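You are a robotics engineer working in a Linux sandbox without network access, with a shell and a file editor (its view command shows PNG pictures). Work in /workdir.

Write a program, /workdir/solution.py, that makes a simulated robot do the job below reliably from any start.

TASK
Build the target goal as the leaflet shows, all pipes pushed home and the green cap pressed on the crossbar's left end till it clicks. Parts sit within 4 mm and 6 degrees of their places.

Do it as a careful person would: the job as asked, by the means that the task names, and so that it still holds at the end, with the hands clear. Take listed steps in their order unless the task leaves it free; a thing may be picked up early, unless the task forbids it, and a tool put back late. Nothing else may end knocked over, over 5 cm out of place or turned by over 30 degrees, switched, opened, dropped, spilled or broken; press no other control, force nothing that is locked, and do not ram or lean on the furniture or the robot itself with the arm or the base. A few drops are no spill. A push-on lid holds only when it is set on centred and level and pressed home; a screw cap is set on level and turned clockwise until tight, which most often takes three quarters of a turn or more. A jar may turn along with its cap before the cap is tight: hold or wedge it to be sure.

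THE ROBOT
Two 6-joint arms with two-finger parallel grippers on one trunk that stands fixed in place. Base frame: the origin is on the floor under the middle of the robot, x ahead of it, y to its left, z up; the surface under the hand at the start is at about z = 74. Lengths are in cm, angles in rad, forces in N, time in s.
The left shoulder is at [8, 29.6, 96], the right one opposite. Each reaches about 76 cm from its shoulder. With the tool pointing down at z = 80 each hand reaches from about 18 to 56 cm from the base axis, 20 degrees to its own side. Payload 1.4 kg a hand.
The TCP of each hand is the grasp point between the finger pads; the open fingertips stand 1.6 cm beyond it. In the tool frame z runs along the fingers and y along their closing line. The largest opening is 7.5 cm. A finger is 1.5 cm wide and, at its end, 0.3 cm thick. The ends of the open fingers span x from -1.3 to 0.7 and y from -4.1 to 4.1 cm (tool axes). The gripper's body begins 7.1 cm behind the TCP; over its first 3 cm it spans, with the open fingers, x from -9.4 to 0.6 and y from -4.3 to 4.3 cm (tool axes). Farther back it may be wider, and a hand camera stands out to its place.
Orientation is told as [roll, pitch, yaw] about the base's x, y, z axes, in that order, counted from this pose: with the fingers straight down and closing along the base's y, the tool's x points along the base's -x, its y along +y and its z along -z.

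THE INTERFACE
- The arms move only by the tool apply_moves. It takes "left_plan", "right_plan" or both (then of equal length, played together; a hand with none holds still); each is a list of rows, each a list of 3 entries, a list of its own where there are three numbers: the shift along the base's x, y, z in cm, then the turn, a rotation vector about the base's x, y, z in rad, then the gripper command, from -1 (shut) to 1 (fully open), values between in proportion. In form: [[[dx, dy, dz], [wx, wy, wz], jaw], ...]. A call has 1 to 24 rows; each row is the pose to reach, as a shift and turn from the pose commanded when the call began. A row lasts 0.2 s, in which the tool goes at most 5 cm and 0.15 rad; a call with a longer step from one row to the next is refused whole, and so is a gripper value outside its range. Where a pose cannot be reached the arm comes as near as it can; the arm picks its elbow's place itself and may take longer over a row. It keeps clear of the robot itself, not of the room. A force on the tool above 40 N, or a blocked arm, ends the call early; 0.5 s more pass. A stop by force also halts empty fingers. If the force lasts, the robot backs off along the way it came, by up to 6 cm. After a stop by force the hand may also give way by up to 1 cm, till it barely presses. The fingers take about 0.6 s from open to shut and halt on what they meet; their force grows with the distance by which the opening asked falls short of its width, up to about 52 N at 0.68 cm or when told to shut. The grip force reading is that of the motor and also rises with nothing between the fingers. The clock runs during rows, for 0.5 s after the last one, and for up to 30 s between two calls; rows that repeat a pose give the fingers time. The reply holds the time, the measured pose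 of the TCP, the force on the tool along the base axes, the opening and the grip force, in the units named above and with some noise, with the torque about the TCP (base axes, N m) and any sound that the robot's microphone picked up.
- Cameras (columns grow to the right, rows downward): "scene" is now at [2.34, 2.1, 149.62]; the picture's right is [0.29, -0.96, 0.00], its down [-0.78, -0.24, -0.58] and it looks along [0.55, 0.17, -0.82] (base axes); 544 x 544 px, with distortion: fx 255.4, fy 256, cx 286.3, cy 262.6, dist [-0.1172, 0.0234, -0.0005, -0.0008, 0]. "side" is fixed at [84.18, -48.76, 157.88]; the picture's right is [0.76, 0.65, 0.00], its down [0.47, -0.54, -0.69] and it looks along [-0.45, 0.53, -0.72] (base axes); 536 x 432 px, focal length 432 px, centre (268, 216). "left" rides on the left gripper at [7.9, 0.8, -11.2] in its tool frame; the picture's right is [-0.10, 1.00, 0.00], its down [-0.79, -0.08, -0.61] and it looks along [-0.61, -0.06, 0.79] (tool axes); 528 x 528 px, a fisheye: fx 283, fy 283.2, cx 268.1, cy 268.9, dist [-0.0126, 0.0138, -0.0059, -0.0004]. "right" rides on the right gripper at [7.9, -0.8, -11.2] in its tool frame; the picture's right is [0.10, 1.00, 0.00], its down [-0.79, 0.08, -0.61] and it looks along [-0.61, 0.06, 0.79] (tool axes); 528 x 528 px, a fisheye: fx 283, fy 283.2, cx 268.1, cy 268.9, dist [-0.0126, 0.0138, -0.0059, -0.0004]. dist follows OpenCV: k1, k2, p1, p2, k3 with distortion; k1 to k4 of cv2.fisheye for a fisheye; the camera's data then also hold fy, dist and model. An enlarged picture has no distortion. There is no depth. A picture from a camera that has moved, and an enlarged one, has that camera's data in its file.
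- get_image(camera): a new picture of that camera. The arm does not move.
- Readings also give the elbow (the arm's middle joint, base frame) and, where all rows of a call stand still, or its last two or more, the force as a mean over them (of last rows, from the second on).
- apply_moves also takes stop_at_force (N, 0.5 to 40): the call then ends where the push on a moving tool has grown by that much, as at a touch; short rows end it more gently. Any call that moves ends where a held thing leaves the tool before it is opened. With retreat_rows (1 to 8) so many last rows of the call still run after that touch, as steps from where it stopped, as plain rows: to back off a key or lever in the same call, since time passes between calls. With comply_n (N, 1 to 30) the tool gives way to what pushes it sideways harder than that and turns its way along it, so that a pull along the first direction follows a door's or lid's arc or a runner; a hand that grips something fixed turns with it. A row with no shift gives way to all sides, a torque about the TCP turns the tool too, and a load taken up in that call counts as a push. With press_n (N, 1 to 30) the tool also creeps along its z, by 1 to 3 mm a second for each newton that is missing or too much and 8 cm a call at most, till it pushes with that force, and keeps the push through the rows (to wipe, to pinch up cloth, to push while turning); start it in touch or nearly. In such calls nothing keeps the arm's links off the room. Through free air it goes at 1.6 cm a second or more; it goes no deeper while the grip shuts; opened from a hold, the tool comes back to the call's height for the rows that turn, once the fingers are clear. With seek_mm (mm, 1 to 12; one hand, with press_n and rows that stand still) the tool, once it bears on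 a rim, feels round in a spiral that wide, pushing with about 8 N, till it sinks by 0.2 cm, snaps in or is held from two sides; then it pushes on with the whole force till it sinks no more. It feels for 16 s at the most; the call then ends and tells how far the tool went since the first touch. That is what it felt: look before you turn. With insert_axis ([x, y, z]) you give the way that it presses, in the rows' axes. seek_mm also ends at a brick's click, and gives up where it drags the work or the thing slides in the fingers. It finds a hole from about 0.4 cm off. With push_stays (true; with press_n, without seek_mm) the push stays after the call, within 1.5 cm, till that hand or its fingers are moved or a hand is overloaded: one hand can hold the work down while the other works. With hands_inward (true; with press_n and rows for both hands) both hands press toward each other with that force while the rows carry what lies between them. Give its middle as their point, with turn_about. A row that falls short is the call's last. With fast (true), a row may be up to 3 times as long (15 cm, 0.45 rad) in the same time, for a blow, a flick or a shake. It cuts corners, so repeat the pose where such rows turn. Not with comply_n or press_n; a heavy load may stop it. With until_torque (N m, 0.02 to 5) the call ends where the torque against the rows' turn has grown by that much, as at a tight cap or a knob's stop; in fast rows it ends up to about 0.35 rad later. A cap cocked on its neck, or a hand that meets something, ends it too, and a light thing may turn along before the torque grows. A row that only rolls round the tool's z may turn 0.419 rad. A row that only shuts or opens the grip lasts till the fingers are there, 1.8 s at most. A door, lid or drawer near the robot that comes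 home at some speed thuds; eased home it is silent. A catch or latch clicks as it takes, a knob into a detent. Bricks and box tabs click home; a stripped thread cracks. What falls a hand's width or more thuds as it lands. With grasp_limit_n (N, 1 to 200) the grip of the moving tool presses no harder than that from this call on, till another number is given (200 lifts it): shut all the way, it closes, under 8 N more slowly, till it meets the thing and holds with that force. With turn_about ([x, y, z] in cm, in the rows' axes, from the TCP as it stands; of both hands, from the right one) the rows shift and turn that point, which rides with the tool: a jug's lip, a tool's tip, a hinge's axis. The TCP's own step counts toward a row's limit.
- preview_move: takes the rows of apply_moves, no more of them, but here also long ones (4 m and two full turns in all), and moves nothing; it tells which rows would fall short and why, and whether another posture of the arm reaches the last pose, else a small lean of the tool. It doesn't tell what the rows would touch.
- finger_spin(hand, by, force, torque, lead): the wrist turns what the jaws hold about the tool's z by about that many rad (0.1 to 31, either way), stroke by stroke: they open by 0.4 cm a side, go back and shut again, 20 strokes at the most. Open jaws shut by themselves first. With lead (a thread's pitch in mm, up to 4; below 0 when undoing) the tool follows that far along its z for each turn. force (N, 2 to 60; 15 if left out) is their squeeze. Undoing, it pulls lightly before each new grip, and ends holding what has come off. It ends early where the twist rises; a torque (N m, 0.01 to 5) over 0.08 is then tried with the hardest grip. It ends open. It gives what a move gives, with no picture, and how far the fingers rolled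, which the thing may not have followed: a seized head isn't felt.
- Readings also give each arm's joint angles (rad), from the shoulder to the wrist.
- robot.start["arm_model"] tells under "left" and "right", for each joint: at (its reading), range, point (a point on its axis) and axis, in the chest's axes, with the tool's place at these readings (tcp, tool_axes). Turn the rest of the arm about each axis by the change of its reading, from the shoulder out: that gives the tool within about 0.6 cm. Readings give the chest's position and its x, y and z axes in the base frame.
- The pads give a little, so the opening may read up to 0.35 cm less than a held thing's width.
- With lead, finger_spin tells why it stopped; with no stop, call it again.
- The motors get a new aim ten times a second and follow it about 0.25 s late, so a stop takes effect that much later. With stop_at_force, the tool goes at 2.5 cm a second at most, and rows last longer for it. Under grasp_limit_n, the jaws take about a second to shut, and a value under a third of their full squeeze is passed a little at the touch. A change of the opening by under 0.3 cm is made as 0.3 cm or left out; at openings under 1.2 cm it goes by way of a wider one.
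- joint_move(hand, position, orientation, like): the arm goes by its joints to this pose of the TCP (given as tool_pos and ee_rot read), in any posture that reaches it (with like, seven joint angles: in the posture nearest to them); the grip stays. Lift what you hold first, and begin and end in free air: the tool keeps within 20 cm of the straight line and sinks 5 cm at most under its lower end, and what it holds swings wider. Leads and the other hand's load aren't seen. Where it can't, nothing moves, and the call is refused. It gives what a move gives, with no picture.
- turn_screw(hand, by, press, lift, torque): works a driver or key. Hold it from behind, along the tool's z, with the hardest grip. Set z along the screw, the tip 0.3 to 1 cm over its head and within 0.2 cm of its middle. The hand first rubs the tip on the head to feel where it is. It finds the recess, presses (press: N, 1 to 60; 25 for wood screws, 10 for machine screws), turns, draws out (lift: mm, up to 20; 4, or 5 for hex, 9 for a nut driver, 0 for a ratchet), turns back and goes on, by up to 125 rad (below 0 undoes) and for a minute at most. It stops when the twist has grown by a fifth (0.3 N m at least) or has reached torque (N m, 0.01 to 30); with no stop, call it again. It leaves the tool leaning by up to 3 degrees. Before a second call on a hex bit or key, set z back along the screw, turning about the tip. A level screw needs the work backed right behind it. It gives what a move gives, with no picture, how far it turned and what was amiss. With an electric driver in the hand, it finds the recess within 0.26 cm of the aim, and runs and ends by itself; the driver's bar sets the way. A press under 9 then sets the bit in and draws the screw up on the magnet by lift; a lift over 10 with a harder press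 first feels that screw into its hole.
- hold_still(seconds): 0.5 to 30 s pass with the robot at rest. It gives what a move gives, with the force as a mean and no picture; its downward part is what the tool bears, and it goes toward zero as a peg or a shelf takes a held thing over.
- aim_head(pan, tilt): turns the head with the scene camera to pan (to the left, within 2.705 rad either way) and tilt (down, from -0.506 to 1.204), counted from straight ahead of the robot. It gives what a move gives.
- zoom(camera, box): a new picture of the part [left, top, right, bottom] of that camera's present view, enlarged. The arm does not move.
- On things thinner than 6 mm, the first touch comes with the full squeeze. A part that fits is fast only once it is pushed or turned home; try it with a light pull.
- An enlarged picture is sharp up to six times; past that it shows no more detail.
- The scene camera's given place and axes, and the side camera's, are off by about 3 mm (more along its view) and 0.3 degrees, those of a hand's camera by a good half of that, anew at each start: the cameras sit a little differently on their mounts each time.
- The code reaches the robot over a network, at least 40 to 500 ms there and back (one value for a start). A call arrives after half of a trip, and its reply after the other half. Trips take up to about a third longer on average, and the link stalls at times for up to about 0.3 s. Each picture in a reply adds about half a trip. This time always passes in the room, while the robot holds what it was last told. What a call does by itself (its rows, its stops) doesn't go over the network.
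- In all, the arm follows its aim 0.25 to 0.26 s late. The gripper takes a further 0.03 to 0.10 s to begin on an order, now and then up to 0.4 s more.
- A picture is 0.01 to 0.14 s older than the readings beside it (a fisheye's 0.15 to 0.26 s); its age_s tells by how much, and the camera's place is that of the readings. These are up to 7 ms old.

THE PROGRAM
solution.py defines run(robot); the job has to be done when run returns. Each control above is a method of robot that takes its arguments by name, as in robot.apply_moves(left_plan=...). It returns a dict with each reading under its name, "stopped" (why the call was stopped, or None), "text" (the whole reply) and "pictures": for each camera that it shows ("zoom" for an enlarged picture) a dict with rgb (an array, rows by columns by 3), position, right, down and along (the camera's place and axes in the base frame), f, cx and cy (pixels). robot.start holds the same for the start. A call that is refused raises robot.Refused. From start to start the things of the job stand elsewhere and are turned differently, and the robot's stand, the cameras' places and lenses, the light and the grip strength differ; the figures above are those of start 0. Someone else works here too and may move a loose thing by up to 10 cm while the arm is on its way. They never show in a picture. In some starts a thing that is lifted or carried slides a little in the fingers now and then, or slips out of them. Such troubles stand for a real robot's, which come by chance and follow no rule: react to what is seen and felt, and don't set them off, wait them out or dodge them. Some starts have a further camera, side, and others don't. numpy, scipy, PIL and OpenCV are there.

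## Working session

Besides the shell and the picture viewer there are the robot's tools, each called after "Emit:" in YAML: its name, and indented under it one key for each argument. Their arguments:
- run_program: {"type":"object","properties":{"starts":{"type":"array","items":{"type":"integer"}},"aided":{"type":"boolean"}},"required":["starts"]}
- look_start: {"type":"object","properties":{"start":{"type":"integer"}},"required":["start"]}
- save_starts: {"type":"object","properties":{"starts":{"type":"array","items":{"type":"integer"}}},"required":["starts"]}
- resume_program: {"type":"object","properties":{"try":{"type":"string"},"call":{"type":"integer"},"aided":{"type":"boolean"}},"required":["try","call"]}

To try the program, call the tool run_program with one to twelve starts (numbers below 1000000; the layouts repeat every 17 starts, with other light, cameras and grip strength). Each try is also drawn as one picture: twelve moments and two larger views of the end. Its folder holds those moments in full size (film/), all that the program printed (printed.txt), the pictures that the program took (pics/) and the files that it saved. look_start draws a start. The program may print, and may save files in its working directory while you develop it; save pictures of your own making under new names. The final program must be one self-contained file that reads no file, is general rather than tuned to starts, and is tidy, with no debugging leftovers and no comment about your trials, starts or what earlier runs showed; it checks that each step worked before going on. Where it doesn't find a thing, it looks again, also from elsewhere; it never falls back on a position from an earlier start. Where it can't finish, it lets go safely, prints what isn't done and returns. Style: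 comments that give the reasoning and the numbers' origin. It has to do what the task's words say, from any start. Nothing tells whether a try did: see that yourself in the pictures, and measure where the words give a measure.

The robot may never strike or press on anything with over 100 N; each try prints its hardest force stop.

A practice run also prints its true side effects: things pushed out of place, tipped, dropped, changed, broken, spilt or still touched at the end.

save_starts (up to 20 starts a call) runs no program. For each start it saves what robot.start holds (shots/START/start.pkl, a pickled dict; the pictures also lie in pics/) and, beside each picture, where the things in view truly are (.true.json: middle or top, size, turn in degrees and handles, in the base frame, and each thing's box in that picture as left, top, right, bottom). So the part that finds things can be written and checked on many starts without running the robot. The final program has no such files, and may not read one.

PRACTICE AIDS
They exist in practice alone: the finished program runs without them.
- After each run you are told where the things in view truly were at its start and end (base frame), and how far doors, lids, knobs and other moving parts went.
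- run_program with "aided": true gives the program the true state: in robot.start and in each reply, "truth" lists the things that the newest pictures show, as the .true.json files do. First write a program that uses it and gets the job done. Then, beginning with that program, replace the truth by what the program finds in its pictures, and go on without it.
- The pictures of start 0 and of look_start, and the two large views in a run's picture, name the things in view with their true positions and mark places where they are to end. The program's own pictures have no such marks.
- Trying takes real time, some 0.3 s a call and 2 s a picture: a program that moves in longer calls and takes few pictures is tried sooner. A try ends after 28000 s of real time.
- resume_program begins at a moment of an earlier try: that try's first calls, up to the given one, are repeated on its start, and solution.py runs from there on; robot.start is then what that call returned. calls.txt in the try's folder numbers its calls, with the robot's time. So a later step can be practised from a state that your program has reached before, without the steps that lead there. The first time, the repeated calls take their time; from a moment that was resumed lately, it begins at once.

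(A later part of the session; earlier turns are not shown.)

```bash
cd /workdir && cat src/80_job.py
```

```text
# ======================================================================================
# Handling the parts.
# ======================================================================================

TRIES = 10                   # for each step
FIRM, LIGHT = 32, 4          # N for push fits (they take up to about 25) and for loose ones


class Seat:
    """Where a part belongs. It goes in along its own -z and takes `force` N to go home.

    `mouths` lists for each opening or pipe end that it meets: the host, the point of the host,
    and the point of the part that arrives there when `depth` cm are still to go. `play` is how
    far off it may arrive. `halfway` is a seat on its way in, where it rests for a new grasp."""

    def __init__(self, frame, mouths, depth, force, play, axes=np.eye(3), hands=("left", "right"), halfway=None):
        self.frame, self.axes, self.hands, self.halfway = frame, axes, hands, halfway
        self.depth, self.force, self.play = depth, force, play
        self.hosts, self.points, tips = zip(*mouths)
        self.tips = np.array(tips, float)
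        self.entry = depth + np.ptp(self.tips[:, 2])     # the way to go at the very first mouth

    @property
    def mouths(self):
        return np.array([apply(host.pose, point) for host, point in zip(self.hosts, self.points)])

    @property
    def pose(self):
        R, mouths = self.frame.pose[:3, :3] @ self.axes, self.mouths
        R = rot(swing(R @ (self.tips[-1] - self.tips[0]), mouths[-1] - mouths[0])) @ R
        return pose(mouths.mean(axis=0), R) @ shift(-self.tips.mean(axis=0) - self.depth * Z)

    @property
    def lift(self):
        return self.pose[:3, 2] * (self.entry + 2.5)

    def offset(self, part):
        """The part's shift and turn from its place, in the seat's axes."""
        T = inv(self.pose) @ part.pose
        return T[:3, 3], swing(Z, T[:3, 2]) if part.round else rotvec(T[:3, :3])

    def height(self, part):
        return self.offset(part)[0][2]

    def engages(self, part, lead=-0.2):
        """Whether the part is past the first mouth, or less than `lead` short of it."""
        place, tilt = self.offset(part)
        return part.known and -2 < place[2] < self.entry + lead and norm(place[:2]) < 3 and norm(tilt) < 0.2

    def bears(self, part):
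        """Whether the part is in far enough to be let go; a push fit grips after about 0.5 cm."""
        enough = min(self.depth - 0.7, np.inf if self.force == FIRM else 1.5)
        return self.engages(part) and (self.halfway or self).height(part) < enough

    def tie(self, part):
        """Takes in that a fitted part runs through its mouths, and that a push fit keeps its depth."""
        ways, inside = self.pose[:3, :3].T, self.depth
        if self.force < FIRM:
            ways, inside = ways[:2], inside - self.height(part)
        for host, point, tip in zip(self.hosts, self.points, self.tips):
            for way in ways @ host.pose[:3, :3]:
                part.pin([tip + inside * Z], host, way, way @ point, self.play)

    def in_line(self, part, height, aside=(0, 0)):
        """The part's pose when it is lined up and has this far to go."""
        goal = self.pose @ shift((*aside, height))
        if part.round:
            goal[:3, :3] = rot(swing(part.pose[:3, 2], goal[:3, 2])) @ part.pose[:3, :3]
        return goal


class Worker(Planner):
    seat = None              # the one that is being filled
    trouble = None           # what went wrong in the last try

    def review(self, view):
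        """Checks in a view from the head that things are where they were."""
        for part, result in self.orient(view, self.known).items():
            if result.share <= FITS and part.parent is None and self.in_sight(view, part) > 0.6:
                if self.measure(part, ["scene"]).share <= FITS:
                    part.lose()

    def survey(self):
        """Looks over the whole table with the head's camera for whatever is missing."""
        for arm in self.arms:
            self.park(arm)
        tiles = [self.snap("scene", [(45, y, TRAY)], 35) for y in (38, 0, -38)]
        for view in tiles:
            self.review(view)
        whole = self.snap("scene")
        self.note_changes(whole)
        if not self.leaflet.known:       # its drawings could be taken for parts
            self.search(self.leaflet, [whole], 0.5)
        # Once the head has misjudged a fallen part, it takes turns with the hands.
        self.search_all([p for p in self.pieces if self.setbacks % 2 or not (p.fallen and p.refuted)], tiles)

    def overlook(self, arm, point, avoid):
        """Looks at a stretch of the table from a hand, which also teaches the arm's errors."""
        if self.face(arm, point, avoid, lowest=89):
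            self.orient(self.snap(arm.name), self.known)
            if not all(part.known for part in self.pieces):
                distance = norm(point - arm.camera.pose[:3, 3])
                self.search_all(self.pieces, [self.snap(arm.name, [point], 0.48 * distance)])

    def find(self, parts):
        """Makes sure that these parts are known: looks from the head, then from the hands."""
        if not all(part.known for part in self.pieces):
            self.survey()
        spots = [np.array([x, y, TRAY]) for x in (30, 55) for y in (48, 24, 1, -1, -24, -48)]
        for part in parts:
            last = [np.r_[apply(hint, part.middle)[:2], TRAY] for hint in part.refuted[:1] + part.hints[:1]]
            for spot in last + sorted(spots, key=lambda spot: sum(norm(spot - place) for place in last)):
                if not part.known:
                    arm = self.left if spot[1] > 0 else self.right
                    self.park(self.other(arm))
                    self.overlook(arm, spot, spot - self.scene.pose[:3, 3])
            if not part.known:
                raise Setback(f"the {part.name} is nowhere to be seen")

    def check_grip(self, arm):
        """Measures how a part sits in the fingers, between which it may have slid or swung."""
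        if not arm.holds():
            raise Setback(f"the {arm.part.name} has slipped out")
        arm.part.unsettle(0.5)
        self.locate([self.snap(arm.name)], arm.part)

    def measure(self, part, cameras):
        """Looks at the whole of a part, and returns its Fit."""
        part.unsettle(0.5)
        return self.locate([self.snap(name, apply(part.pose, part.skin), 3.5) for name in cameras], part)

    def tell_ends(self, cap, arm):
        """A cap's outline is the same either way round, but its bore is about half as bright as the
        rim around it, whereas its dome is nearly even."""
        view = self.snap(arm.name, [cap.centre], 5)
        sight = unit(apply(inv(cap.pose), view.eye) - cap.middle)
        dome_expected = sight[2] > 0
        rings = np.array([apply(cap.pose, dome_expected * CAP_HEIGHT * Z + r * ROUND[:, :3, 0]) for r in (0.85, 1.28)])
        seen = self.visible(arm.camera, rings[1], [cap])
        if abs(sight[2]) > 0.33 and seen.mean() > 0.5:
            darker = np.median(np.subtract(*sample(view.shades["black"], view.pixels(rings[:, seen]))))
            if (darker > 0.28) if dome_expected else (darker < 0.12):
                cap.relabel(cap.end_for_end)
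                raise Setback(f"the {cap.name} is the other way round")

    def look_closer(self, part, arm):
        """Checks from close by which way a fallen part lies."""
        view, before = self.snap(arm.name, apply(part.pose, part.skin), 3.5), part.pose
        self.locate([view], part)
        self.search(part, [view], 0.35)
        part.known = True
        part.relabel(min(part.kind.twins, key=lambda twin: gap(before, part.pose @ twin)[1]))
        if np.greater(gap(before, part.pose), (2, 0.3)).any():
            raise Setback(f"the {part.name} lies another way")

    def reach(self, arm, part, grasp):
        """Brings the open fingers around a part."""
        part.tried.append(grasp.tool)
        # A fallen part may lie close to a tray's rim or another part, so later tries open the fingers less.
        arm.jaw = min(grasp.width + FINGER_ROOM * (0.4 if part.fallen and self.setbacks > 1 else 1), FULL_OPENING)
        self.travel(arm, arm.posture_for(backed(part.pose @ grasp.tool)))
        if part.fallen and part.deceptive:
            self.look_closer(part, arm)
        # Without the giver's view, an error between the hands would be taken for a shift in its fingers.
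        cameras = [arm.name, part.holder.name] if part.holder else [arm.name]
        for attempt in range(5):
            result = self.measure(part, cameras[:1] if attempt else cameras)
            if result.share < (FITS if part.hints else ABSENT) and not (attempt or part.parent):
                part.lose()
                raise Setback(f"the {part.name} is not where it was")
            if "cap" in part.name and part.was_lost and result.share > FITS:
                self.tell_ends(part, arm)
            tool = part.pose @ grasp.tool
            if part.parent is None:          # keep the fingertips off the table
                lowest = apply(tool, fingers_skin(round(arm.jaw, 1)))[:, 2].min()
                tool = shift(Z * max(self.floor(part) + 0.25 - lowest, 0)) @ tool
            distance, angle = gap(arm.hand.pose, tool)
            if distance < 0.12 + 0.06 * attempt and angle < 2 * DEG:
                return
            if distance * attempt > 2.4 and part.holder:     # one hand is only pushing the other away
                break
            if not attempt and gap(arm.hand.pose, backed(tool))[0] > 0.5:
                self.glide(arm, backed(tool))
            self.glide(arm, tool, 1.0)
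        if gap(arm.hand.pose, tool)[0] > 0.8:
            raise Setback(f"something keeps the fingers from the {part.name}")

    def close(self, arm, part, grasp):
        self.grip(arm, 0, part.kind.squeeze)
        arm.width, arm.anchor = grasp.width, arm.motors
        if not arm.holds():
            if part.hints:       # something else may have been taken for it
                part.lose()
            raise Setback(f"the fingers missed the {part.name}")
        part.attach(arm.hand)
        part.holder, arm.part = arm, part
        part.hints, part.refuted = [], []
        part.taken_from.append(part.centre)
        if part.fitted:          # the goal holds it, and the hand gives way
            part.loosen(0.1, 0)
            return
        # The closing fingers centre the part and square it up between their pads.
        part.loosen((0.05, 0.3, 0.05), np.array([2, 0.7, 2]) * DEG, arm.hand.pose)
        marks = apply(grasp.tool, [(0, 0, 0), (3, 0, 0), (0, 0, 3)])
        part.pin(marks * Z if part.round else marks, arm.hand, Y, 0, 0.06)
        part.as_grasped = part.value

    def let_go(self, arm):
        """Opens the fingers and draws the hand back, as far as the joints allow."""
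        part, arm.part = arm.part, None
        if part and part.holder is arm:
            part.holder = None
            part.attach(self.frame if part.fitted else None)
        self.grip(arm, arm.opening + FINGER_ROOM)
        ways = [backed(arm.hand.pose, share * STANDOFF) for share in (1, 0.75, 0.5)]
        self.glide(arm, max(ways, key=lambda T: min(arm.leeway(arm.posture_for(T)), 0.03)))

    def pick(self, part, arm, grasp, twin):
        self.park(self.other(arm))
        part.relabel(twin)
        self.reach(arm, part, grasp)
        self.close(arm, part, grasp)
        low, high = arm.hand.pose, shift(self.lift(part)) @ arm.hand.pose
        self.glide(arm, high, 0.8)
        if high[2, 3] - arm.hand.pose[2, 3] > 2.6:       # the heaviest part draws a hand down by under 2 cm
            self.glide(arm, low, 0.8)
            self.let_go(arm)
            raise Setback(f"the {part.name} does not come free")
        self.check_grip(arm)

    def hand_over(self, part, posture, grasp, twin):
        giver, taker = part.holder, self.other(part.holder)
        self.park(taker)
        self.travel(giver, posture)
        part.relabel(twin)
        self.reach(taker, part, grasp)
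        self.close(taker, part, grasp)
        self.let_go(giver)
        self.check_grip(taker)
        self.park(giver)

    def put(self, part, spot):
        arm = part.holder
        self.travel(arm, arm.posture_for(shift(3 * Z) @ spot @ inv(part.value)))
        self.check_grip(arm)
        self.glide(arm, spot @ inv(part.value), 0.5)
        self.let_go(arm)

    def set_down(self, part):
        """Lays a held part on a free spot of the table: if need be just as it hangs in the hand,
        and from as high as the fingertips stand beyond it."""
        arm, obstacles = part.holder, self.obstacles(skip=[part])
        held = Grasp(inv(part.value), arm.width, 0)
        hanging = [pose(R=tool_axes(0, pitch)) @ part.value for pitch in (0, 0.5)]
        self.park(self.other(arm))
        for height, rest in itertools.product((0, 1.6), part.kind.rests + hanging):
            for spot in [shift(height * Z) @ spot for spot in self.free_spots(part, rest)]:
                _, twin = self.stance(arm, part, held, spot, 3 * Z, obstacles, TABLE, 0.07)
                if twin is not None:
                    return self.put(part, spot @ twin)
        raise Setback(f"no place to set the {part.name} down")

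    def bring(self, part, seat):
        """Gets a part into a hand that can fit it."""
        actions = {"pick": self.pick, "pass": self.hand_over, "put": self.put, "set down": self.set_down}
        for _ in range(8):
            action, *details = self.route(part, seat)
            if action == "fit":
                return part.relabel(inv(details[0]))
            actions[action](part, *details)
        raise Setback(f"no grasp of the {part.name} suits its place")

    def steer(self, part, goal, lever, slant):
        """Makes a small move of a held part. Each joint that moves adds its scatter, so only
        those are used that are worth it. A turn counts like the shift that it gives at `lever`;
        an error along the goal's z counts less, and `slant` skews that direction."""
        arm, T = part.holder, part.pose
        weights = np.diag([1, 1, 0.3, lever, lever, 0.5 if part.round else lever])
        weights[:2, 2] = -slant
        weights = weights @ np.kron(np.eye(2), goal[:3, :3].T)
        J = weights @ arm.twists(arm.q, T[:3, 3])
        miss = weights @ np.r_[goal[:3, 3] - T[:3, 3], rotvec(goal[:3, :3] @ T[:3, :3].T)]
        options = []
        for used in itertools.product((0, 1), repeat=6):
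            K = J * used
            step = np.linalg.solve(K.T @ K + 0.3 * np.eye(6), K.T @ miss)
            options.append((np.sum((miss - K @ step) ** 2) + np.sum((K * SCATTER) ** 2) / 2, tuple(step)))
        _, step = min(options[1:])
        step = np.clip(step, np.minimum(arm.low + 0.04 - arm.q, 0), np.maximum(arm.high - 0.04 - arm.q, 0))
        self.follow(arm, np.linspace(arm.q, arm.q + step, int(norm(step * LEVERS) / 0.4) + 2)[1:])

    def watch(self, part, seat, cameras):
< truncated lines 293-391 >
...     if self.clicked:
                break
            if before - seat.height(part) > 0.5 and before > -0.3:
                moved_at = force
            elif force >= most or to_go < 0.3 and force >= max(moved_at + 8, least):
                break
            else:
                force = min(force + 4, most)
        self.press(part, seat, force / 4)
        self.press(part, seat, 0)

    def take_hold(self, part, arms, away, push, to_go=0.0):
        """Grips a part that is on the goal, ready to push it so far against the direction `away`."""
        obstacles, home = self.obstacles(skip=[part]), shift(-to_go * away) @ part.pose
        options = [(*self.stance(arm, part, grasp, home, (to_go + 0.5) * away, obstacles, 0, 0.07, push), arm, grasp)
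                   for arm in arms for grasp in self.useful_grasps(part)]
        # A grasp near the outer end leaves the most room, also for the other hand.
        _, twin, arm, grasp = min(options, key=lambda o: o[0] - 0.1 * apply(home, o[3].tool[:3, 3] * Z) @ away)
        if twin is None:
            raise Setback(f"no hand can hold the {part.name}")
        if not self.other(arm).part:
            self.park(self.other(arm))
        grasp = grasp._replace(tool=twin @ grasp.tool)
        self.reach(arm, part, grasp)
        self.close(arm, part, grasp)

    def inspect(self, part, seat, cameras):
        """Checks that a part that has been let go sits in its place, well within 4 mm and 6 degrees."""
        # Its end was hard to see between the fingers, so its depth is measured anew.
        part.loosen((0.1, 0.1, 0.3 + abs(seat.height(part)) / 2), 1 * DEG, seat.pose)
        if self.measure(part, cameras).share < ABSENT:
            part.lose()
            raise Setback(f"the {part.name} is not where it was put")
        place, tilt = seat.offset(part)
        # A target that has tipped against the side of its slot is worth one more try.
        most_tilt = 2.7 if "target" in part.name and not self.setbacks else 5
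        if place[2] > 0.25 or norm(place[:2]) > 0.45 or norm(tilt) > most_tilt * DEG:
            raise Setback(f"the {part.name} is not home")

    def insert(self, part, seat):
        """Takes a part from wherever it is, perhaps half way in, as far into a seat as it goes freely.
        Returns the names of the cameras that show it there."""
        axis, host = seat.pose[:3, 2], seat.hosts[0]
        if not seat.engages(part):
            self.bring(part, seat)
        elif not part.holder:
            hands = [arm for arm in self.arms if arm.name in seat.hands]
            self.take_hold(part, hands, axis, seat.force, max(seat.height(part), 0))
        arm = part.holder
        if not seat.engages(part):
            if not host.holder:
                self.park(self.other(arm))
            # In a new posture the hand may be 2 cm off, so it stops farther out if it can.
            tool = shift(seat.lift) @ seat.pose @ inv(part.value)
            far, near = arm.posture_for(shift(1.5 * axis) @ tool), arm.posture_for(tool)
            self.travel(arm, far if arm.leeway(far) > 0.05 else near)
        # The crossbar slides freely in the tees, so the other hand holds it against the cap.
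        if host.name == "crossbar" and not host.holder:
            self.take_hold(host, [self.other(arm)], -axis, seat.force)
        for other in self.known:
            if other.parent is self.frame:
                other.unsettle()
        self.check_grip(arm)
        cameras = self.post_helper(part, seat, LIGHT)
        if seat.height(part) > seat.depth - 0.2:
            self.enter(part, seat, cameras)
        if seat.force < FIRM:
            self.slide(part, seat, 0)
        return cameras

    def install(self, part, seat):
        """Takes a part all the way home, and checks that it stays there."""
        if seat.halfway and not seat.engages(part):
            self.insert(part, seat.halfway)
            if not seat.bears(part):
                raise Setback(f"the {part.name} sticks")
            self.let_go(part.holder)
        cameras = self.insert(part, seat)
        arm, helper, host = part.holder, self.other(part.holder), seat.hosts[0]
        if self.clearance(helper, helper.q[None], helper.jaw, self.sweep(part, seat, seat.force))[0, 0] < 1.8:
            cameras = self.post_helper(part, seat, seat.force)
        if seat.force:
            self.push_home(part, seat, FIRM if host.holder or self.setbacks else 0)
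        arm.hand.loosen(0.1, 0.3 * DEG)
        self.measure(part, cameras)
        if not seat.bears(part) or host.holder and not self.clicked:
            raise Setback(f"the {part.name} does not go home")
        self.let_go(arm)
        self.inspect(part, seat, cameras)
        part.fitted, part.seat = True, seat
        part.attach(self.frame)
        if host.holder:
            self.let_go(host.holder)

    def lean(self, top):
        """How far the part on top of a post is from standing over the post's socket."""
        place = apply(inv(self.frame.pose), top.centre) - 0.06 * X     # it looks that much farther back than it is
        return self.frame.pose[:3, :2] @ (place[:2] - np.sign(place[:2]) * (HALF_DEPTH, HALF_WIDTH))

    def gauge(self, arms=()):
        """Measures the whole goal anew. The head sees it from the front. Each of these hands first
        goes to see it from its own side, and from far enough to see a post from top to bottom."""
        goal, middle = [part for part in self.known if part.fitted], self.frame.centre + 8 * Z
        flanks = {arm: apply(self.frame.pose, (-2, arm.side * HALF_WIDTH, 12)) for arm in self.arms}
        for arm in arms:
            if self.face(arm, flanks[arm], self.frame.pose[:3, 0], lowest=84, nearest=30):
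                self.orient(self.snap(arm.name), self.known)
        for part in goal[1:]:
            part.loosen((0.1, 0.1, 0.02), 1 * DEG, shift((*part.centre[:2], TABLE + SOCKET_FLOOR)))
        for part in goal[1:]:
            part.seat.tie(part)
        self.orient(self.snap("scene", [middle], 20), goal)
        for arm in self.arms:
            arm.hand.loosen(0.2, 0.5 * DEG)      # an arm bends when it pulls
            self.orient(self.snap(arm.name, [flanks[arm]], 13), goal)

    def ease(self, top):
        """Sets a post upright by a pull that grows till it moves. It also bears down on the post,
        or else the light goal would slide or tip first."""
        self.take_hold(top, self.arms, Z, push=0)
        top.attach(self.frame)
        arm, pull, frame_at = top.holder, np.zeros(3), self.frame.centre

        def strain():
            self.send({arm: [arm.aim(arm.anchor) + arm.strain(arm.q, pull - 6 * Z, top.centre)] * 2})

        strain()
        self.gauge([self.other(arm)])
        for _ in range(8):
            if norm(self.lean(top)) < 0.1 or norm(pull) > 10 or norm(self.frame.centre - frame_at) > 0.5:
                break
            # The readings tell when to pause. Play and bending show in them too, so the cameras decide.
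            upright = arm.hand.pose[:3, 3] - self.lean(top)
            for _ in range(8):
                to_go = (upright - arm.hand.pose[:3, 3]) * (1, 1, 0)
                if norm(to_go) > 0.05:
                    pull += 0.3 * unit(to_go)
                    strain()
            self.gauge()
        self.let_go(arm)

    def straighten(self):
        """A post can lean by 3 degrees in its socket and stays as it was last pushed, which may take
        its top over 4 mm from its place. Setting one right may move another, so all are checked again."""
        self.gauge(self.arms)
        top = max(self.fitted("black cap") + self.fitted("tee"), key=lambda top: norm(self.lean(top)))
        if norm(self.lean(top)) > 0.16 + 0.02 * self.setbacks:
            self.ease(top)
            raise Setback(f"the post under a {top.name} may still lean")

    def withdraw(self, part, seat):
        """Draws a held part back from a seat that it didn't go into, as far as the arm can."""
        if self.measure(part, [part.holder.name, "scene"]).share < ABSENT:
            part.rewind()
            self.measure(part, [part.holder.name, "scene"])
        with contextlib.suppress(Setback):
            self.slide(part, seat, seat.entry + 2.5)
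        if "cap" in part.name and part.was_lost:     # its ends look alike, so it may be the other one
            part.relabel(part.end_for_end)

    def recover(self):
        """After a setback: notes what has slipped out, and gets both arms free to move."""
        seat = self.seat
        for arm in self.arms:
            if arm.part:
                self.grip(arm, 0, arm.part.kind.squeeze)      # this also ends any push
        for arm in self.arms:
            part = arm.part
            if part and part.holder is arm and not part.fitted:
                if not arm.holds():
                    part.lose()
                    part.hints.append(seat.pose)
                elif not seat.bears(part):
                    if seat.engages(part, 2):
                        self.withdraw(part, seat)
                    if part.was_lost and part.deceptive and self.setbacks % 3 == 0:
                        self.set_down(part)      # it may have been picked up another way round than was thought
                        part.lose()
                    continue
            if arm.jaw == 0:
                self.let_go(arm)

    def persist(self, action, *details):
        """Carries out one step, trying again after each setback; tells whether it worked."""
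        self.clicked = False
        for self.setbacks in range(TRIES):
            try:
                if self.trouble:
                    self.recover()
                action(*details)
                self.trouble = None
                return True
            except (Setback, self.robot.Refused, ValueError) as trouble:     # the last from a degenerate fit
                self.trouble = str(trouble) or "a call was refused"
        print("A step keeps failing:", self.trouble)
        return False

    def add(self, name, seat):
        """Looks whether things have been moved, and fits the nearest part of that name."""
        self.seat = seat
        like = [part for part in self.parts if part.name == name and not part.fitted]
        self.review(self.snap("scene", [part.centre for part in self.pieces], 10))
        self.find([self.frame] + like)
        self.install(min(like, key=lambda part: (not part.holder, norm(part.centre - seat.mouths[0]))), seat)

    def prepare(self):
        """Finds all parts, and lets each hand see them from two sides."""
        self.read(self.robot.aim_head(pan=0.0, tilt=1.0))
        self.snap("scene")
        self.find(self.pieces)
        for arm in self.arms:
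            self.orient(self.snap(arm.name), self.known)
            for aside, avoid in ((0, X), (27, Y)):
                self.overlook(arm, self.frame.centre + arm.side * aside * Y + 3 * Z, avoid)
            self.park(arm)
        self.find(self.pieces)

    def fitted(self, name):
        """The parts of that name on the goal, from left to right."""
        return sorted((p for p in self.parts if p.name == name and p.fitted), key=lambda p: -p.centre[1])

    def steps(self):
        """The leaflet's steps in order: yields a part's name and its seat."""
        frame, fitted, origin = self.frame, self.fitted, np.zeros(3)

        def sockets(name, x):
            for y in (HALF_WIDTH, -HALF_WIDTH):
                yield name, Seat(frame, [(frame, (x, y, SOCKET_TOP), origin)], SOCKET_TOP - SOCKET_FLOOR, FIRM, 0.08)

        def posts(name, host, length, depth, force, play):
            for pipe in fitted(host):
                yield name, Seat(frame, [(pipe, length * Z, origin)], depth, force, play)

        yield from sockets("short pipe", HALF_DEPTH)
        tops = [(pipe, SHORT * Z, y * Y) for pipe, y in zip(fitted("short pipe"), (HALF_WIDTH, -HALF_WIDTH))]
        yield "net", Seat(frame, tops, SOCKET_FLOOR + SHORT - SOCKET_TOP, LIGHT, 0.12)
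        yield from posts("black cap", "short pipe", SHORT, CAP_DEPTH, FIRM, 0.08)
        # The tall target goes in last, as it would be in the way of the hand.
        for colour, y in (("yellow", SLOT_PITCH), ("orange", -SLOT_PITCH), ("blue", 0)):
            yield colour + " target", Seat(frame, [(frame, (SLOT_X, y, SLOT_TOP), origin)], SLOT_TOP - PLATE, 8, 0.06)
        yield from sockets("long pipe", -HALF_DEPTH)
        yield from posts("pad", "long pipe", LONG, SOCKET_FLOOR + LONG - SOCKET_TOP, LIGHT, 0.12)
        yield from posts("tee", "long pipe", LONG, TEE_DEPTH, FIRM, 0.08)
        # No one grasp spans the crossbar's whole way, so it is let go where it balances in the right tee.
        # It is never pushed, as that would tip the posts.
        (left, right), mouth, along = fitted("tee"), (0, -TEE_HALF, TEE_AXIS), rot(X * np.pi / 2)
        halfway = Seat(frame, [(right, mouth, origin)], BAR_BALANCE + TEE_HALF, 0, 0.12, along, ["right"])
        barrels = [(left, mouth, origin), (right, mouth, 2 * HALF_WIDTH * Z)]
        yield "crossbar", Seat(frame, barrels, BAR_SHAFT - 2 * HALF_WIDTH, 0, 0.12, along, ["right"], halfway)
        free_end = (fitted("crossbar")[0], origin, origin)
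        yield "green cap", Seat(frame, [free_end], CAP_DEPTH, FIRM, 0.08, along.T, ["left"])

    def assemble(self):
        """Carries out all steps, and tells whether they worked. A black cap that has been moved in
        among the targets may be out of reach till they are gone; nothing is built on it, so it can wait."""
        put_off = []
        for name, seat in self.steps():
            if not self.persist(self.add, name, seat):
                if name != "black cap" or any(arm.part for arm in self.arms):
                    return False
                put_off.append((name, seat))
        return all(self.persist(self.add, *step) for step in put_off)

    def stand_back(self):
        """Empties both hands and draws them back."""
        for arm in self.arms:
            if arm.part:
                self.set_down(arm.part)
        for arm in self.arms:
            self.park(arm)

    def missing(self):
        """The names of the parts that were never fitted, or that the head no longer sees on the goal."""
        view = self.snap("scene", [self.frame.centre + 8 * Z], 22)
        results = self.orient(view, self.known)
        gone = [part for part, result in results.items() if result.share < ABSENT and self.in_sight(view, part) > 0.6]
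        return [part.name for part in self.pieces if not part.fitted or part in gone]


def run(robot):
    worker = Worker(robot)
    done = worker.persist(worker.prepare) and worker.assemble() and worker.persist(worker.straighten)
    if not worker.persist(worker.stand_back):
        print("The hands may not be clear.")
    if missing := worker.missing():
        print("Not fitted:", ", ".join(missing))
    elif done:
        print("The goal is built, and the green cap has clicked.")
```

```bash
cd /workdir && sed -n 290,395p src/80_job.py
```

```text
        self.follow(arm, np.linspace(arm.q, arm.q + step, int(norm(step * LEVERS) / 0.4) + 2)[1:])

    def watch(self, part, seat, cameras):
        """Looks at a held part and the mouths of its seat; tells whether both were made out."""
        goal = [other for other in self.known if other.fitted]
        for other in goal[1:]:
            other.unsettle(0.3)
        stretch = np.outer((-2, np.clip(seat.height(part) - seat.depth + 1.5, 4, 7)), seat.pose[:3, 2])
        views = [self.snap(name, mouth + stretch, 2.5) for name, mouth in itertools.product(cameras, seat.mouths)]
        around = [item for view in views for item in self.orient(view, goal).items()]
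        hosts = [item for item in around if item[0] in seat.hosts] or around     # the part may hide them
        result = overall(self.refit(views, [part], part.unsettle).values())
        return result.points and result.share > FITS and any(seen.share > FITS for _, seen in hosts)

    @staticmethod
    def sweep(part, seat, force):
        """The bodies of an arm that has a part home, and where its command lies when it pushes.
        The robot refuses a command that would bring the arms together, even if it is only a push."""
        arm = part.holder
        home = arm.posture_for(seat.in_line(part, 0) @ inv(part.value))
        way, at = -seat.pose[:3, 2], seat.pose[:3, 3]
        strain = min(force, arm.strength(home, way, at)) * arm.strain(home, way, at)
        return [body for share in (0, 0.5, 1) for body in arm.bodies(home + share * strain)]

    def post_helper(self, part, seat, force):
        """Sends the other hand to watch the seat; returns the names of the cameras to use."""
        arm, helper, mouth = part.holder, self.other(part.holder), seat.mouths[0]
        if helper.part:
            return [arm.name, "scene"]
        if helper is self.right:
            mouth = seat.mouths[-1]
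        # A hand doesn't see the far end of the crossbar that it holds.
        cameras = [arm.name, "scene"] if part.name == "crossbar" else [arm.name]
        sights = [mouth - self.cameras[name].pose[:3, 3] for name in cameras]
        if not self.face(helper, mouth, sights, self.sweep(part, seat, force)):
            self.park(helper)
            return [arm.name, "scene"]
        self.orient(self.snap(helper.name), self.known)
        return cameras + [helper.name]

    def enter(self, part, seat, cameras):
        """Lines a held part up just short of a mouth and puts it in."""
        arm = part.holder
        lever = max(4.0, norm(seat.tips, axis=1).max())
        pokes = 0
        for attempt in range(16):
            if not self.watch(part, seat, cameras):
                part.rewind()
                if not self.watch(part, seat, cameras):
                    raise Setback(f"the {part.name} cannot be made out at its place")
            place, tilt = seat.offset(part)
            height = place[2] - seat.depth
            # A push fit takes only 0.1 to 0.4 cm freely.
            if height < (-0.1 if pokes > 1 and seat.force == FIRM else -0.2) and norm(place[:2]) < 0.3:
                return
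            # The surest way in is an arc of one shoulder joint alone, aimed through the mouth,
            # unless the part already runs in another mouth.
            arcs = arm.twists(arm.q, part.pose[:3, 3])[:3, :2].T @ seat.pose[:3, :3]
            arc = max(arcs, key=lambda way: abs(unit(way)[2]))
            slant = arc[:2] / arc[2] if norm(arc[:2]) < 0.8 * abs(arc[2]) and not seat.halfway else np.zeros(2)
            # If it keeps landing on the rim the pictures mislead, so it feels round in a spiral.
            aside = 0.08 * np.sqrt(max(pokes - 1, 0)) * rot(2.4 * pokes * Z)[:2, 0]
            misses = (place + np.cross(tilt, seat.tips))[:, :2] - slant * height - aside
            error = max(norm(misses, axis=1).max() / seat.play, norm(tilt) / (2 * DEG))
            ready = height < 0.8 and error < 1 + attempt / 8
            aim = -0.6 if ready else max(0.35, height / 3)
            self.steer(part, seat.in_line(part, seat.depth + aim, slant * aim + aside), lever, slant)
            pokes += ready
            if ready and seat.force and seat.height(part) > seat.depth - 0.4:
                self.press(part, seat, LIGHT)
        raise Setback(f"the {part.name} does not go in")

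    def press(self, part, seat, force):
        """Leans on a held part with a force along its seat, and keeps it in line."""
        arm = part.holder
        q = arm.posture_for(seat.in_line(part, seat.height(part)) @ inv(part.value))
        push, at = -force * seat.pose[:3, 2], part.pose[:3, 3]
        commands = {arm: arm.aim(arm.motors_for(q, arm.slack)) + arm.strain(q, push, at)}
        if backer := seat.hosts[0].holder:
            commands[backer] = backer.aim(backer.anchor) + backer.strain(backer.q, -push, at)
        self.send({a: [*np.linspace(a.command, goal, 4)[1:], goal, goal] for a, goal in commands.items()})

    def slide(self, part, seat, until):
        """Moves a loosely fitting part along its seat, a short way at a time, unless it is stopped."""
        for _ in range(14):
            goal = np.clip(until, seat.height(part) - 3, seat.height(part) + 3)
            self.glide(part.holder, seat.in_line(part, goal) @ inv(part.value), 0.6)
            if goal == until or abs(seat.height(part) - goal) > 1:
                return

    def push_home(self, part, seat, least):
        """Raises the push whenever the part stops, till it stands at its full depth under well
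        more than it took to move it, and eases off again."""
        way, at = seat.pose[:3, 2], seat.pose[:3, 3]
        strength = min(arm.strength(arm.q, way, at) for arm in self.arms if arm.part)
        force, moved_at, most = 4, 4, min(seat.force, strength)
        for _ in range(30):
            before = seat.height(part)
            self.press(part, seat, force)
            # At full strength the links bend by about 1.3 cm, which the readings take for depth.
            to_go = seat.height(part) + 1.3 * force / strength
            if self.clicked:
                break
            if before - seat.height(part) > 0.5 and before > -0.3:
                moved_at = force
            elif force >= most or to_go < 0.3 and force >= max(moved_at + 8, least):
```

```bash
cd /workdir && cat src/70_plan.py
```

```text
# ======================================================================================
# Planning: clear paths, grasps, and the way of a part from hand to hand to its seat.
# ======================================================================================

CLUTTER = 77.0               # top of the trays' rims, cradles and holders
UNSEEN = box((15, 100), (-80, 80), (TABLE, 86.5))    # as high as the tallest part stands
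STANDOFF = 4.5               # a hand comes straight in from this far, and leaves so
FINGER_ROOM = 1.8            # by this much the fingers are opened wider than a part
REGRASP = 3.0                # the cost of a change of grasp; an easy posture costs about 0.5
AMPLE = 4.0                  # wider gaps are not worked out
SHYNESS = 1.2                # the robot keeps its arms farther apart than their shapes need
# More and more random postures are tried as waypoints, with less and less asked of a path:
# their number, the least heights of the fingers and of the arm, and the least gap.
EFFORTS = ((0, (81, 81), 2.5), (50, (81, 80), 2.2), (120, (79, 78), 1.0), (200, (78, 77), 0.2))
PARKED = np.array([-0.15, -0.6, 1.2, 1.2, np.pi / 2, 0])


def cheapest_path(costs, true_cost):
    """The cheapest path from node 0 to node 1. The given costs are hopeful; an edge's true
    cost is only worked out once it lies on the best path."""
    checked = set()
    while True:
        total, before = dijkstra(costs, indices=0, return_predecessors=True)
        if np.isinf(total[1]):
            return None
        path = [1]
        while path[0] != 0:
            path.insert(0, int(before[path[0]]))
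        fresh = [edge for edge in itertools.pairwise(path) if edge not in checked]
        if not fresh:
            return path
        for edge in fresh:
            checked.add(edge)
            costs[edge] = true_cost(*edge)
            if np.isinf(costs[edge]):
                break


@functools.lru_cache
def fingers_skin(opening, spacing=1.8):
    return skin_of(fingers_shape(opening), spacing)


def backed(tool, by=STANDOFF):
    return tool @ shift(-by * Z)


def peril(tools):
    """How far a thing would fall from these poses, against the room it has to roll toward the robot."""
    return (tools[..., 2, 3] - TABLE) / np.maximum(tools[..., 0, 3] - PLATFORM, 3)


class Planner(Room):
    def obstacles(self, skip=(), arms=()):
        """Parts at rest, the robot's body and the named arms with their loads, as (pose, solids)."""
        parts = [p for p in self.parts if p.known or p.hints]       # a lost part may still be there
        parts = [p for p in parts if p not in skip and (p.holder is None or p.holder in arms)]
        fixed = ROBOT_BODY if self.known else ROBOT_BODY + [UNSEEN]
        return ([(p.pose, p.solids) for p in parts] + [(np.eye(4), fixed)] + self.stands
                + [body for arm in arms for body in arm.bodies()])

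    def gaps(self, arm, q, opening, obstacles, load=None):
        """For each posture: the lowest height of fingers and load, that of the rest of the arm, and
        the gaps to the wall, from load to arm, and to each obstacle. `load` gives the points of a
        held part in the tool frame."""
        tips = fingers_skin(round(opening, 1))
        tips = tips if load is None else np.vstack([tips, load])
        points = [apply(arm.tool_at(q), np.vstack([tips, arm.palm_skin]))]
        radii = [np.zeros(len(tips)), np.full(len(arm.palm_skin), 0.5)]
        for a, b, radius in arm.limbs(q):
            n = int(norm(b[0] - a[0]) / 4) + 2
            points.append(np.linspace(a, b, n, axis=1)[:, 1:])
            radii.append(np.full(n - 1, radius + 0.7))
        points, radii, n = np.concatenate(points, axis=1), np.concatenate(radii), len(tips)
        heights, to_wall = points[..., 2] - radii, self.wall - points[..., 1] - radii
        gaps = np.full((len(q), 4 + len(obstacles)), AMPLE)
        gaps[:, :3] = np.c_[heights[:, :n].min(axis=1), heights[:, n:].min(axis=1), to_wall.min(axis=1)]
        if load is not None:     # a long part can reach back to the arm that carries it
            gaps[:, 3] = np.min([distance_to_line(points[:, :n], a[:, None], b[:, None]) - radius - 1
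                                 for a, b, radius in arm.limbs(q)], axis=(0, 2))
        low, high = (points - radii[:, None]).min(axis=(0, 1)), (points + radii[:, None]).max(axis=(0, 1))
        squares = np.sum(points ** 2, axis=2)
        for column, (T, solids) in zip(gaps.T[4:], obstacles):
            for solid in solids:
                centre, reach = apply(T, solid.centre), solid.reach + AMPLE
                if norm(centre - np.clip(centre, low, high)) < reach:
                    i, k = np.nonzero(squares - 2 * points @ centre + centre @ centre < (reach + radii) ** 2)
                    if len(i):
                        np.minimum.at(column, i, solid.distance(apply(inv(T), points[i, k])) - radii[k])
        return gaps

    def clearance(self, *details):
        """As gaps(), in short: the least of the gaps, then the two heights."""
        gaps = self.gaps(*details)
        return np.c_[gaps[:, 2:].min(axis=1), gaps[:, :2]]

    def path(self, arm, goal, effort=len(EFFORTS)):
        """Postures, a row apart, that take an arm to a posture and are clear of everything."""
        obstacles = self.obstacles(arms=[self.other(arm)])
        load = apply(arm.part.value, arm.part.skin) if arm.part else None
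        opening = arm.opening if arm.part else max(arm.opening, arm.jaw)
        ends = np.array([arm.q, goal])
        # Near its ends a path may be as tight as they are, but it may touch only what they touch.
        at_ends = self.gaps(arm, ends, opening, obstacles, load)
        things = at_ends[:, 2:-2]
        things[:] = np.minimum(things, np.maximum(things.min(axis=1, keepdims=True), 0.75))
        # The likely ways out from either end: backward, up, toward the shoulder or to its side.
        exits = arm.posture_for(np.array([
            shift(by) @ T for T in arm.tool_at(ends) for home in [unit((arm.base - T[:3, 3]) * (1, 1, 0))]
            for by in (-STANDOFF * T[:3, 2], 4 * Z, 14 * Z, 24 * Z, 14 * home + 2 * Z, 15 * arm.side * Y + 2 * Z)]))
        # A cap that slips out bounces about as far as it has fallen, so it is carried low.
        bouncy = arm.part and "cap" in arm.part.name
        if bouncy:
            exits = np.vstack([exits, self.low_postures(arm, *ends)])

        def toll(q):
            return np.maximum(peril(arm.tool_at(q)), 0.1) if bouncy else np.ones(len(q))

        for count, heights, room in EFFORTS[:effort]:
            wanted = np.r_[heights, [room] * things.shape[1], [room + SHYNESS] * 2]

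            def clear(q):
                away = norm((q[:, None] - ends) * LEVERS, axis=2)
                needed = (at_ends - 0.25 + min(room, 1) / 10 * away[..., None]).min(axis=1)
                return np.all(self.gaps(arm, q, opening, obstacles, load) >= np.minimum(needed, wanted), axis=1)

            def true_cost(i, j):
                line = np.linspace(nodes[i], nodes[j], int(lengths[i, j] / 1.5) + 2)
                return lengths[i, j] * toll(line).mean() if clear(line[1::4]).all() and clear(line).all() else np.inf

            shares = np.clip(self.rng.uniform(-0.25, 1.25, (count, 1)), 0, 1)
            # Leaning the shoulder back or stretching the elbow lifts the hand.
            stray = self.rng.normal((0, -0.15, -0.1, 0.1, 0, 0), (0.25, 0.25, 0.3, 0.35, 0.3, 0.4), (count, 6))
            nodes = ends[0] + shares * (ends[1] - ends[0]) + stray * self.rng.uniform(0.1, 1.3, (count, 1))
            nodes = np.vstack([ends, exits, nodes])
            nodes = nodes[(arm.leeway(nodes) > 0.04) & clear(nodes) | (np.arange(len(nodes)) < 2)]
            lengths = norm((nodes[:, None] - nodes) * LEVERS, axis=2) + 1
            if path := cheapest_path(lengths * np.add.outer(toll(nodes), toll(nodes)) / 2, true_cost):
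                marks = np.r_[0, np.cumsum(lengths[path[:-1], path[1:]])]
                shares = np.linspace(0, 1, int(marks[-1] / 3.2) + 4)[1:]
                eased = marks[-1] * (shares - 0.7 * np.sin(2 * np.pi * shares) / (2 * np.pi))
                eased = np.sort(np.r_[eased, marks[1:-1]])
                return np.array([np.interp(eased, marks, q) for q in nodes[path].T]).T
        return None

    def low_postures(self, arm, start, goal, count=600):
        """Random postures that have the hand low over the table, near the way between two others."""
        shares = np.clip(self.rng.uniform(-0.2, 1.4, (2, count, 1)), 0, 1)
        along, turned = arm.tool_at(start + shares * (goal - start))
        places = np.c_[self.rng.normal(along[:, :2, 3], 5), CLUTTER + self.rng.uniform(6, 9, count)]
        strays = Rotation.from_rotvec(self.rng.normal(0, (0.3, 0.3, 0.5), (count, 3))).as_matrix()
        return arm.posture_for(pose(places, strays @ turned[:, :3, :3]))

    def travel(self, arm, goal):
        postures = self.path(arm, goal)
        if postures is None:
            raise Setback(f"no clear path for the {arm.name} arm")
        self.follow(arm, postures)

    def park(self, arm):
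        """Raises an arm over its own shoulder, out of the way of the other and of the head's view."""
        if np.abs(arm.q - PARKED).max() > 0.1:
            self.travel(arm, PARKED)

    def stance(self, arm, part, grasp, T, lift, obstacles, floor=0.0, spare=0.14, push=0.0):
        """The cost of holding a part with a grasp at pose T, of moving it by `lift` from there and
        of pushing it the other way; and the twin of the pose that does it best."""
        tools = T @ part.kind.twins @ grasp.tool
        way = np.linspace(0 * lift, lift, int(norm(lift) / 4) + 2)
        q = arm.posture_for(np.stack([shift(by) @ tools for by in way] + [backed(tools)], 1))
        force = np.minimum(arm.strength(q[:, 0], -unit(lift), T[:3, 3]), push)
        strain = force[:, None] * arm.strain(q[:, 0], -unit(lift), T[:3, 3])
        pushing = q[:, 0] + strain
        leeway = np.minimum(arm.leeway(q).min(axis=1), arm.leeway(pushing) + 0.1)
        costs = (grasp.cost + 0.15 / np.maximum(leeway, 0.01) + 0.1 * np.abs(q[:, 0, 4] - np.pi / 2)
                 + norm(strain, axis=1) + (push - force) ** 2 / 30)
        # The robot refuses a command that would take the hand into its body, even as a push.
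        refused = distance_to(ROBOT_BODY, apply(arm.tool_at(pushing), arm.outline)).min(axis=1) < 1 + 7 * spare
        order = [k for k in np.argsort(costs) if leeway[k] > spare and not refused[k]]
        for some in filter(None, (order[:4], order[4:])):
            wide, shut = (self.clearance(arm, q[some].reshape(-1, 6), grasp.width + extra, obstacles)
                          .reshape(len(some), -1, 3).min(axis=1) for extra in (FINGER_ROOM, 0))
            gaps, tips, body = wide.T
            total = costs[some] + 0.4 / np.maximum(gaps, 0.01) + np.maximum(floor + 0.3 - tips, 0)
            total += 3 * np.maximum(CLUTTER + 1 - body, 0) ** 2
            total[(gaps < 2 * spare) | (shut[:, 0] < spare - 0.14)] = np.inf
            total[(tips < floor - 1.4 + 5 * spare) | (body < TABLE)] = np.inf
            if np.isfinite(total.min()):
                return total.min(), part.kind.twins[some[total.argmin()]]
        return np.inf, None

    def meeting(self, giver, part, held, grasp, spare):
        """The cost of passing a part to the other hand, the giver's posture for it, and the twin
        of the part to which the new grasp applies."""
        taker = self.other(giver)
        relative = inv(held.tool) @ part.kind.twins @ grasp.tool
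        gaps, least = np.full(len(relative), 2.0), max(2 * spare, 0.14)
        # Each hand in turn is shut while the other comes or goes open, and shuts or opens beside it.
        for arms, (still, moving), poses in (((giver, taker), (held.width, grasp.width), relative),
                                             ((taker, giver), (grasp.width, held.width), inv(relative))):
            for by, wider in [(0, 0), *itertools.product(np.linspace(0, STANDOFF, 5), [FINGER_ROOM])]:
                points = np.vstack([fingers_skin(moving + wider, 0.5), arms[1].palm_skin])
                live = gaps > least
                distances = distance_to(arms[0].palm + fingers_shape(still), apply(backed(poses[live], by), points))
                gaps[live] = np.minimum(gaps[live], distances.min(axis=1) * (1 if wider else 2))
        twins = np.flatnonzero(gaps > least)
        offers = self.offers(giver)
        tools = giver.tool_at(offers)[:, None] @ relative[twins]
        q = taker.posture_for(np.stack([tools, backed(tools)], 2))
        leeway = np.minimum(taker.leeway(q).min(axis=2), giver.leeway(offers)[:, None])
        costs = 0.3 / np.maximum(leeway, 0.01) + 0.8 / gaps[twins] + (tools[..., 2, 3] - 90) / 30
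        obstacles, load = self.obstacles(skip=[part]), apply(inv(held.tool), part.skin)
        for flat in np.argsort(costs, axis=None)[:12]:
            i, k = np.unravel_index(flat, costs.shape)
            if leeway[i, k] < spare + 0.06:
                break
            if (self.clearance(giver, offers[i:i + 1], held.width, obstacles, load) < (2.5, 81, 81)).any():
                continue
            around = obstacles + giver.bodies(offers[i])[1:]
            if (self.clearance(taker, q[i, k], grasp.width + FINGER_ROOM, around) > (1.5, 80, 80)).all():
                limbs = taker.bodies(q[i, k, 0])[1:]
                if self.clearance(giver, offers[i:i + 1], held.width, limbs, load)[0, 0] > 1:
                    return costs[i, k], offers[i], part.kind.twins[twins[k]]
        return np.inf, None, None

    @functools.lru_cache
    def offers(self, arm):
        """Random easy postures that hold something out between the two shoulders."""
        rng = np.random.default_rng(1)
        places = rng.uniform((25, -10, 86), (46, 10, 112), (12000, 3))
        tools = pose(places, Rotation.from_quat(rng.normal(size=(len(places), 4))).as_matrix())
        q = arm.inverse(np.stack([tools, backed(tools)], 1))
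        return q[arm.leeway(q).min(axis=1) > 0.25, 0][:500]

    def useful_grasps(self, part):
        """The grasps in which only the fingers' pads meet the part. Those that have been tried on it
        cost more, so that no step goes wrong in the same way over and over."""
        result = []
        for grasp in part.kind.grasps:
            fingers = fingers_skin(round(grasp.width + FINGER_ROOM, 1))
            tools = np.array([backed(grasp.tool, by) for by in (0, 2, STANDOFF)])
            if (distance_to(part.solids, apply(tools, fingers)).min() > 0.3
                    and distance_to(self.left.palm, apply(inv(tools), part.skin)).min() > 0.8):
                tries = sum(tool is grasp.tool for tool in part.tried)
                whim = self.rng.uniform(0, self.setbacks) if part.fallen and self.setbacks > 1 else 0
                result.append(grasp._replace(cost=grasp.cost + tries ** 2 + whim))
        return result

    def route(self, part, seat, margin=0.14, wedge=0.0):
        """The next move on the cheapest way of a part to its seat:
        ("pick", arm, grasp, twin), ("pass", posture, grasp, twin), ("put", pose), ("fit", twin)
        or, where the present grasp leads nowhere, ("set down",)."""
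        holds = [(arm, grasp) for arm in self.arms for grasp in self.useful_grasps(part)]
        spots = self.free_spots(part, UPRIGHT) if part.reach < 6.2 and "target" not in part.name else []
        # Two hands hardly fit on a cap that was picked up from its side, so it may be laid down again.
        if "cap" in part.name and (part.was_lost or self.setbacks):
            spots += self.free_spots(part, LYING)
        nodes = [part.holder and (part.holder, Grasp(inv(part.value), part.holder.width, 0)), None, *holds, *spots]
        obstacles = self.obstacles(skip=[part])
        costs, moves = np.full((len(nodes),) * 2, np.inf), {}
        in_hand = [i for i, node in enumerate(nodes) if isinstance(node, tuple)]

        def spare(i):
            """A planned grasp needs more to spare than the present one, as it won't come out exactly."""
            return margin if i else margin / 2

        for i in in_hand:
            arm, grasp = nodes[i]
            if not part.holder:
                costs[0, i], twin = self.stance(arm, part, grasp._replace(width=grasp.width - wedge), part.pose,
                                                self.lift(part), obstacles, self.floor(part), spare(0))
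                moves[0, i] = "pick", arm, grasp, twin
            if arm.name in seat.hands:
                costs[i, 1], twin = self.stance(arm, part, grasp, seat.pose, seat.lift, obstacles,
                                                spare=spare(i), push=seat.force)
                moves[i, 1] = "fit", twin
            for j in in_hand:
                if j and nodes[j][0] is not arm:
                    costs[i, j] = REGRASP + 2 + self.setbacks + nodes[j][1].cost
            for j, spot in enumerate(spots, 2 + len(holds)):
                cost, twin = self.stance(arm, part, grasp, spot, 3 * Z, obstacles, TABLE + 0.9, spare(i))
                if twin is not None:
                    costs[i, j], costs[j, i] = cost + REGRASP, cost if i else np.inf
                    moves[i, j] = "put", spot @ twin

        def true_cost(i, j):
            if i in in_hand and j in in_hand:
                cost, posture, twin = self.meeting(nodes[i][0], part, nodes[i][1], nodes[j][1], spare(i))
                moves[i, j] = "pass", posture, nodes[j][1], twin
                return costs[i, j] + max(cost - 1.8, 0)
            return costs[i, j]

        path = cheapest_path(costs, true_cost)
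        if path:
            return moves[0, path[1]]
        if margin > 0.1:
            return self.route(part, seat, 0.05)
        if part.holder and self.setbacks:
            return ("set down",)
        if part.fallen and self.setbacks > 1 and not wedge:      # the tapered fingers can shoulder it aside
            return self.route(part, seat, margin, 2 * FINGER_ROOM)
        if part.hints:           # it may have been mistaken for something else
            part.lose()
        raise Setback(f"no way to bring the {part.name} to its place")

    @staticmethod
    def lift(part):
        """How a part is lifted clear of its pegs, holder or cradles."""
        return Z * (8 if part.name == "net" else 4.5)

    @staticmethod
    def floor(part):
        """The height of the table or tray on which a part lies."""
        return min(apply(part.pose, part.skin)[:, 2].min(), TRAY)

    def free_spots(self, part, rest):
        """Poses on the bare table in front of the frame where a part can be set down."""
        points = apply(rest, part.skin)
        rest = shift((*-apply(rest, part.middle)[:2], TABLE - points[:, 2].min())) @ rest
        yaws = range(-45, 315, 45) if abs(rest[2, 2]) < 0.99 else (0,) if part.round else (-45, 0, 45, 90)
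        for x, y in itertools.product((-14, -17, -11), (0, 4, -4)):
            spots = [pose((*self.frame.centre[:2] + (x, y), 0), rot(Z * yaw * DEG)) @ rest for yaw in yaws]
            spots = [spot for spot in spots if all(distance_to(solids, apply(inv(T) @ spot, part.skin)).min() > 2
                                                   for T, solids in self.obstacles(skip=[part]))]
            if spots:
                return spots
        return []

    def face(self, arm, point, avoid, also=(), lowest=80, nearest=0):
        """Takes an arm to where its camera sees a point well, clear of `also` too and above the height
        `lowest`; if possible across the directions to `avoid`, and from no closer than `nearest`.
        Tells whether it could."""
        yaw, dip, distance, up, aside, roll = np.array(list(itertools.product(
            np.arange(-150, 151, 15) * DEG, np.array([12, 25, 40, 60]) * DEG, (19, 25, 33, 44),
            (-0.3, 0.05), (-0.45, 0, 0.45), (-1.2, 0, 1.2)))).T
        # The line of sight passes the fingertips on the camera's side, so they hide nothing.
        sights = tool_axes(yaw, np.pi / 2 - dip)
        R = sights @ spin(Z, roll) @ spin(-Y, up) @ spin(X, aside)
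        eyes = point - distance[:, None] * sights[..., 2]
        q = arm.posture_for(pose(eyes - R @ arm.camera.value[:3, 3], R))
        leeway = arm.leeway(q)
        costs = distance / 25 + 0.1 / np.maximum(leeway, 0.01) + np.abs(dip - 0.4) + 0.3 * np.abs(aside)
        costs += 2.5 * np.sum((sights[..., 2] @ unit(np.atleast_2d(avoid)).T) ** 2, axis=1) + 2 * (distance < nearest)
        costs += self.setbacks * np.cos(2 * yaw + 4 * dip + self.rng.uniform(0, 7)) / 4     # try elsewhere
        obstacles = self.obstacles(arms=[self.other(arm)])
        blockers = [(*obstacle, 0.2) for obstacle in obstacles]
        # The point lies within a part, so it is places just in front of it that have to be in sight.
        marks = np.array([(0, 0, -3.5), (1, 1.3, -3.5), (1, -1.3, -3.5), (-1.5, 0, -3.5)])
        order = [k for k in np.argsort(costs) if leeway[k] > 0.12]
        cut_off = []
        for some in (order[k:k + 30] for k in range(0, len(order), 30)):
            for k, room in zip(some, self.clearance(arm, q[some], arm.jaw, [*obstacles, *also])):
                hopeless = len(cut_off) > 4 or any(norm(eyes[k] - eye) < 12 for eye in cut_off)
                if (hopeless or (room < (2.4, lowest, lowest)).any()
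                        or hidden(point + marks @ sights[k].T, eyes[k], blockers).any()):
                    continue
                postures = self.path(arm, q[k], effort=2)
                if postures is not None:
                    self.follow(arm, postures)
                    return True
                cut_off.append(eyes[k])
        return False
```

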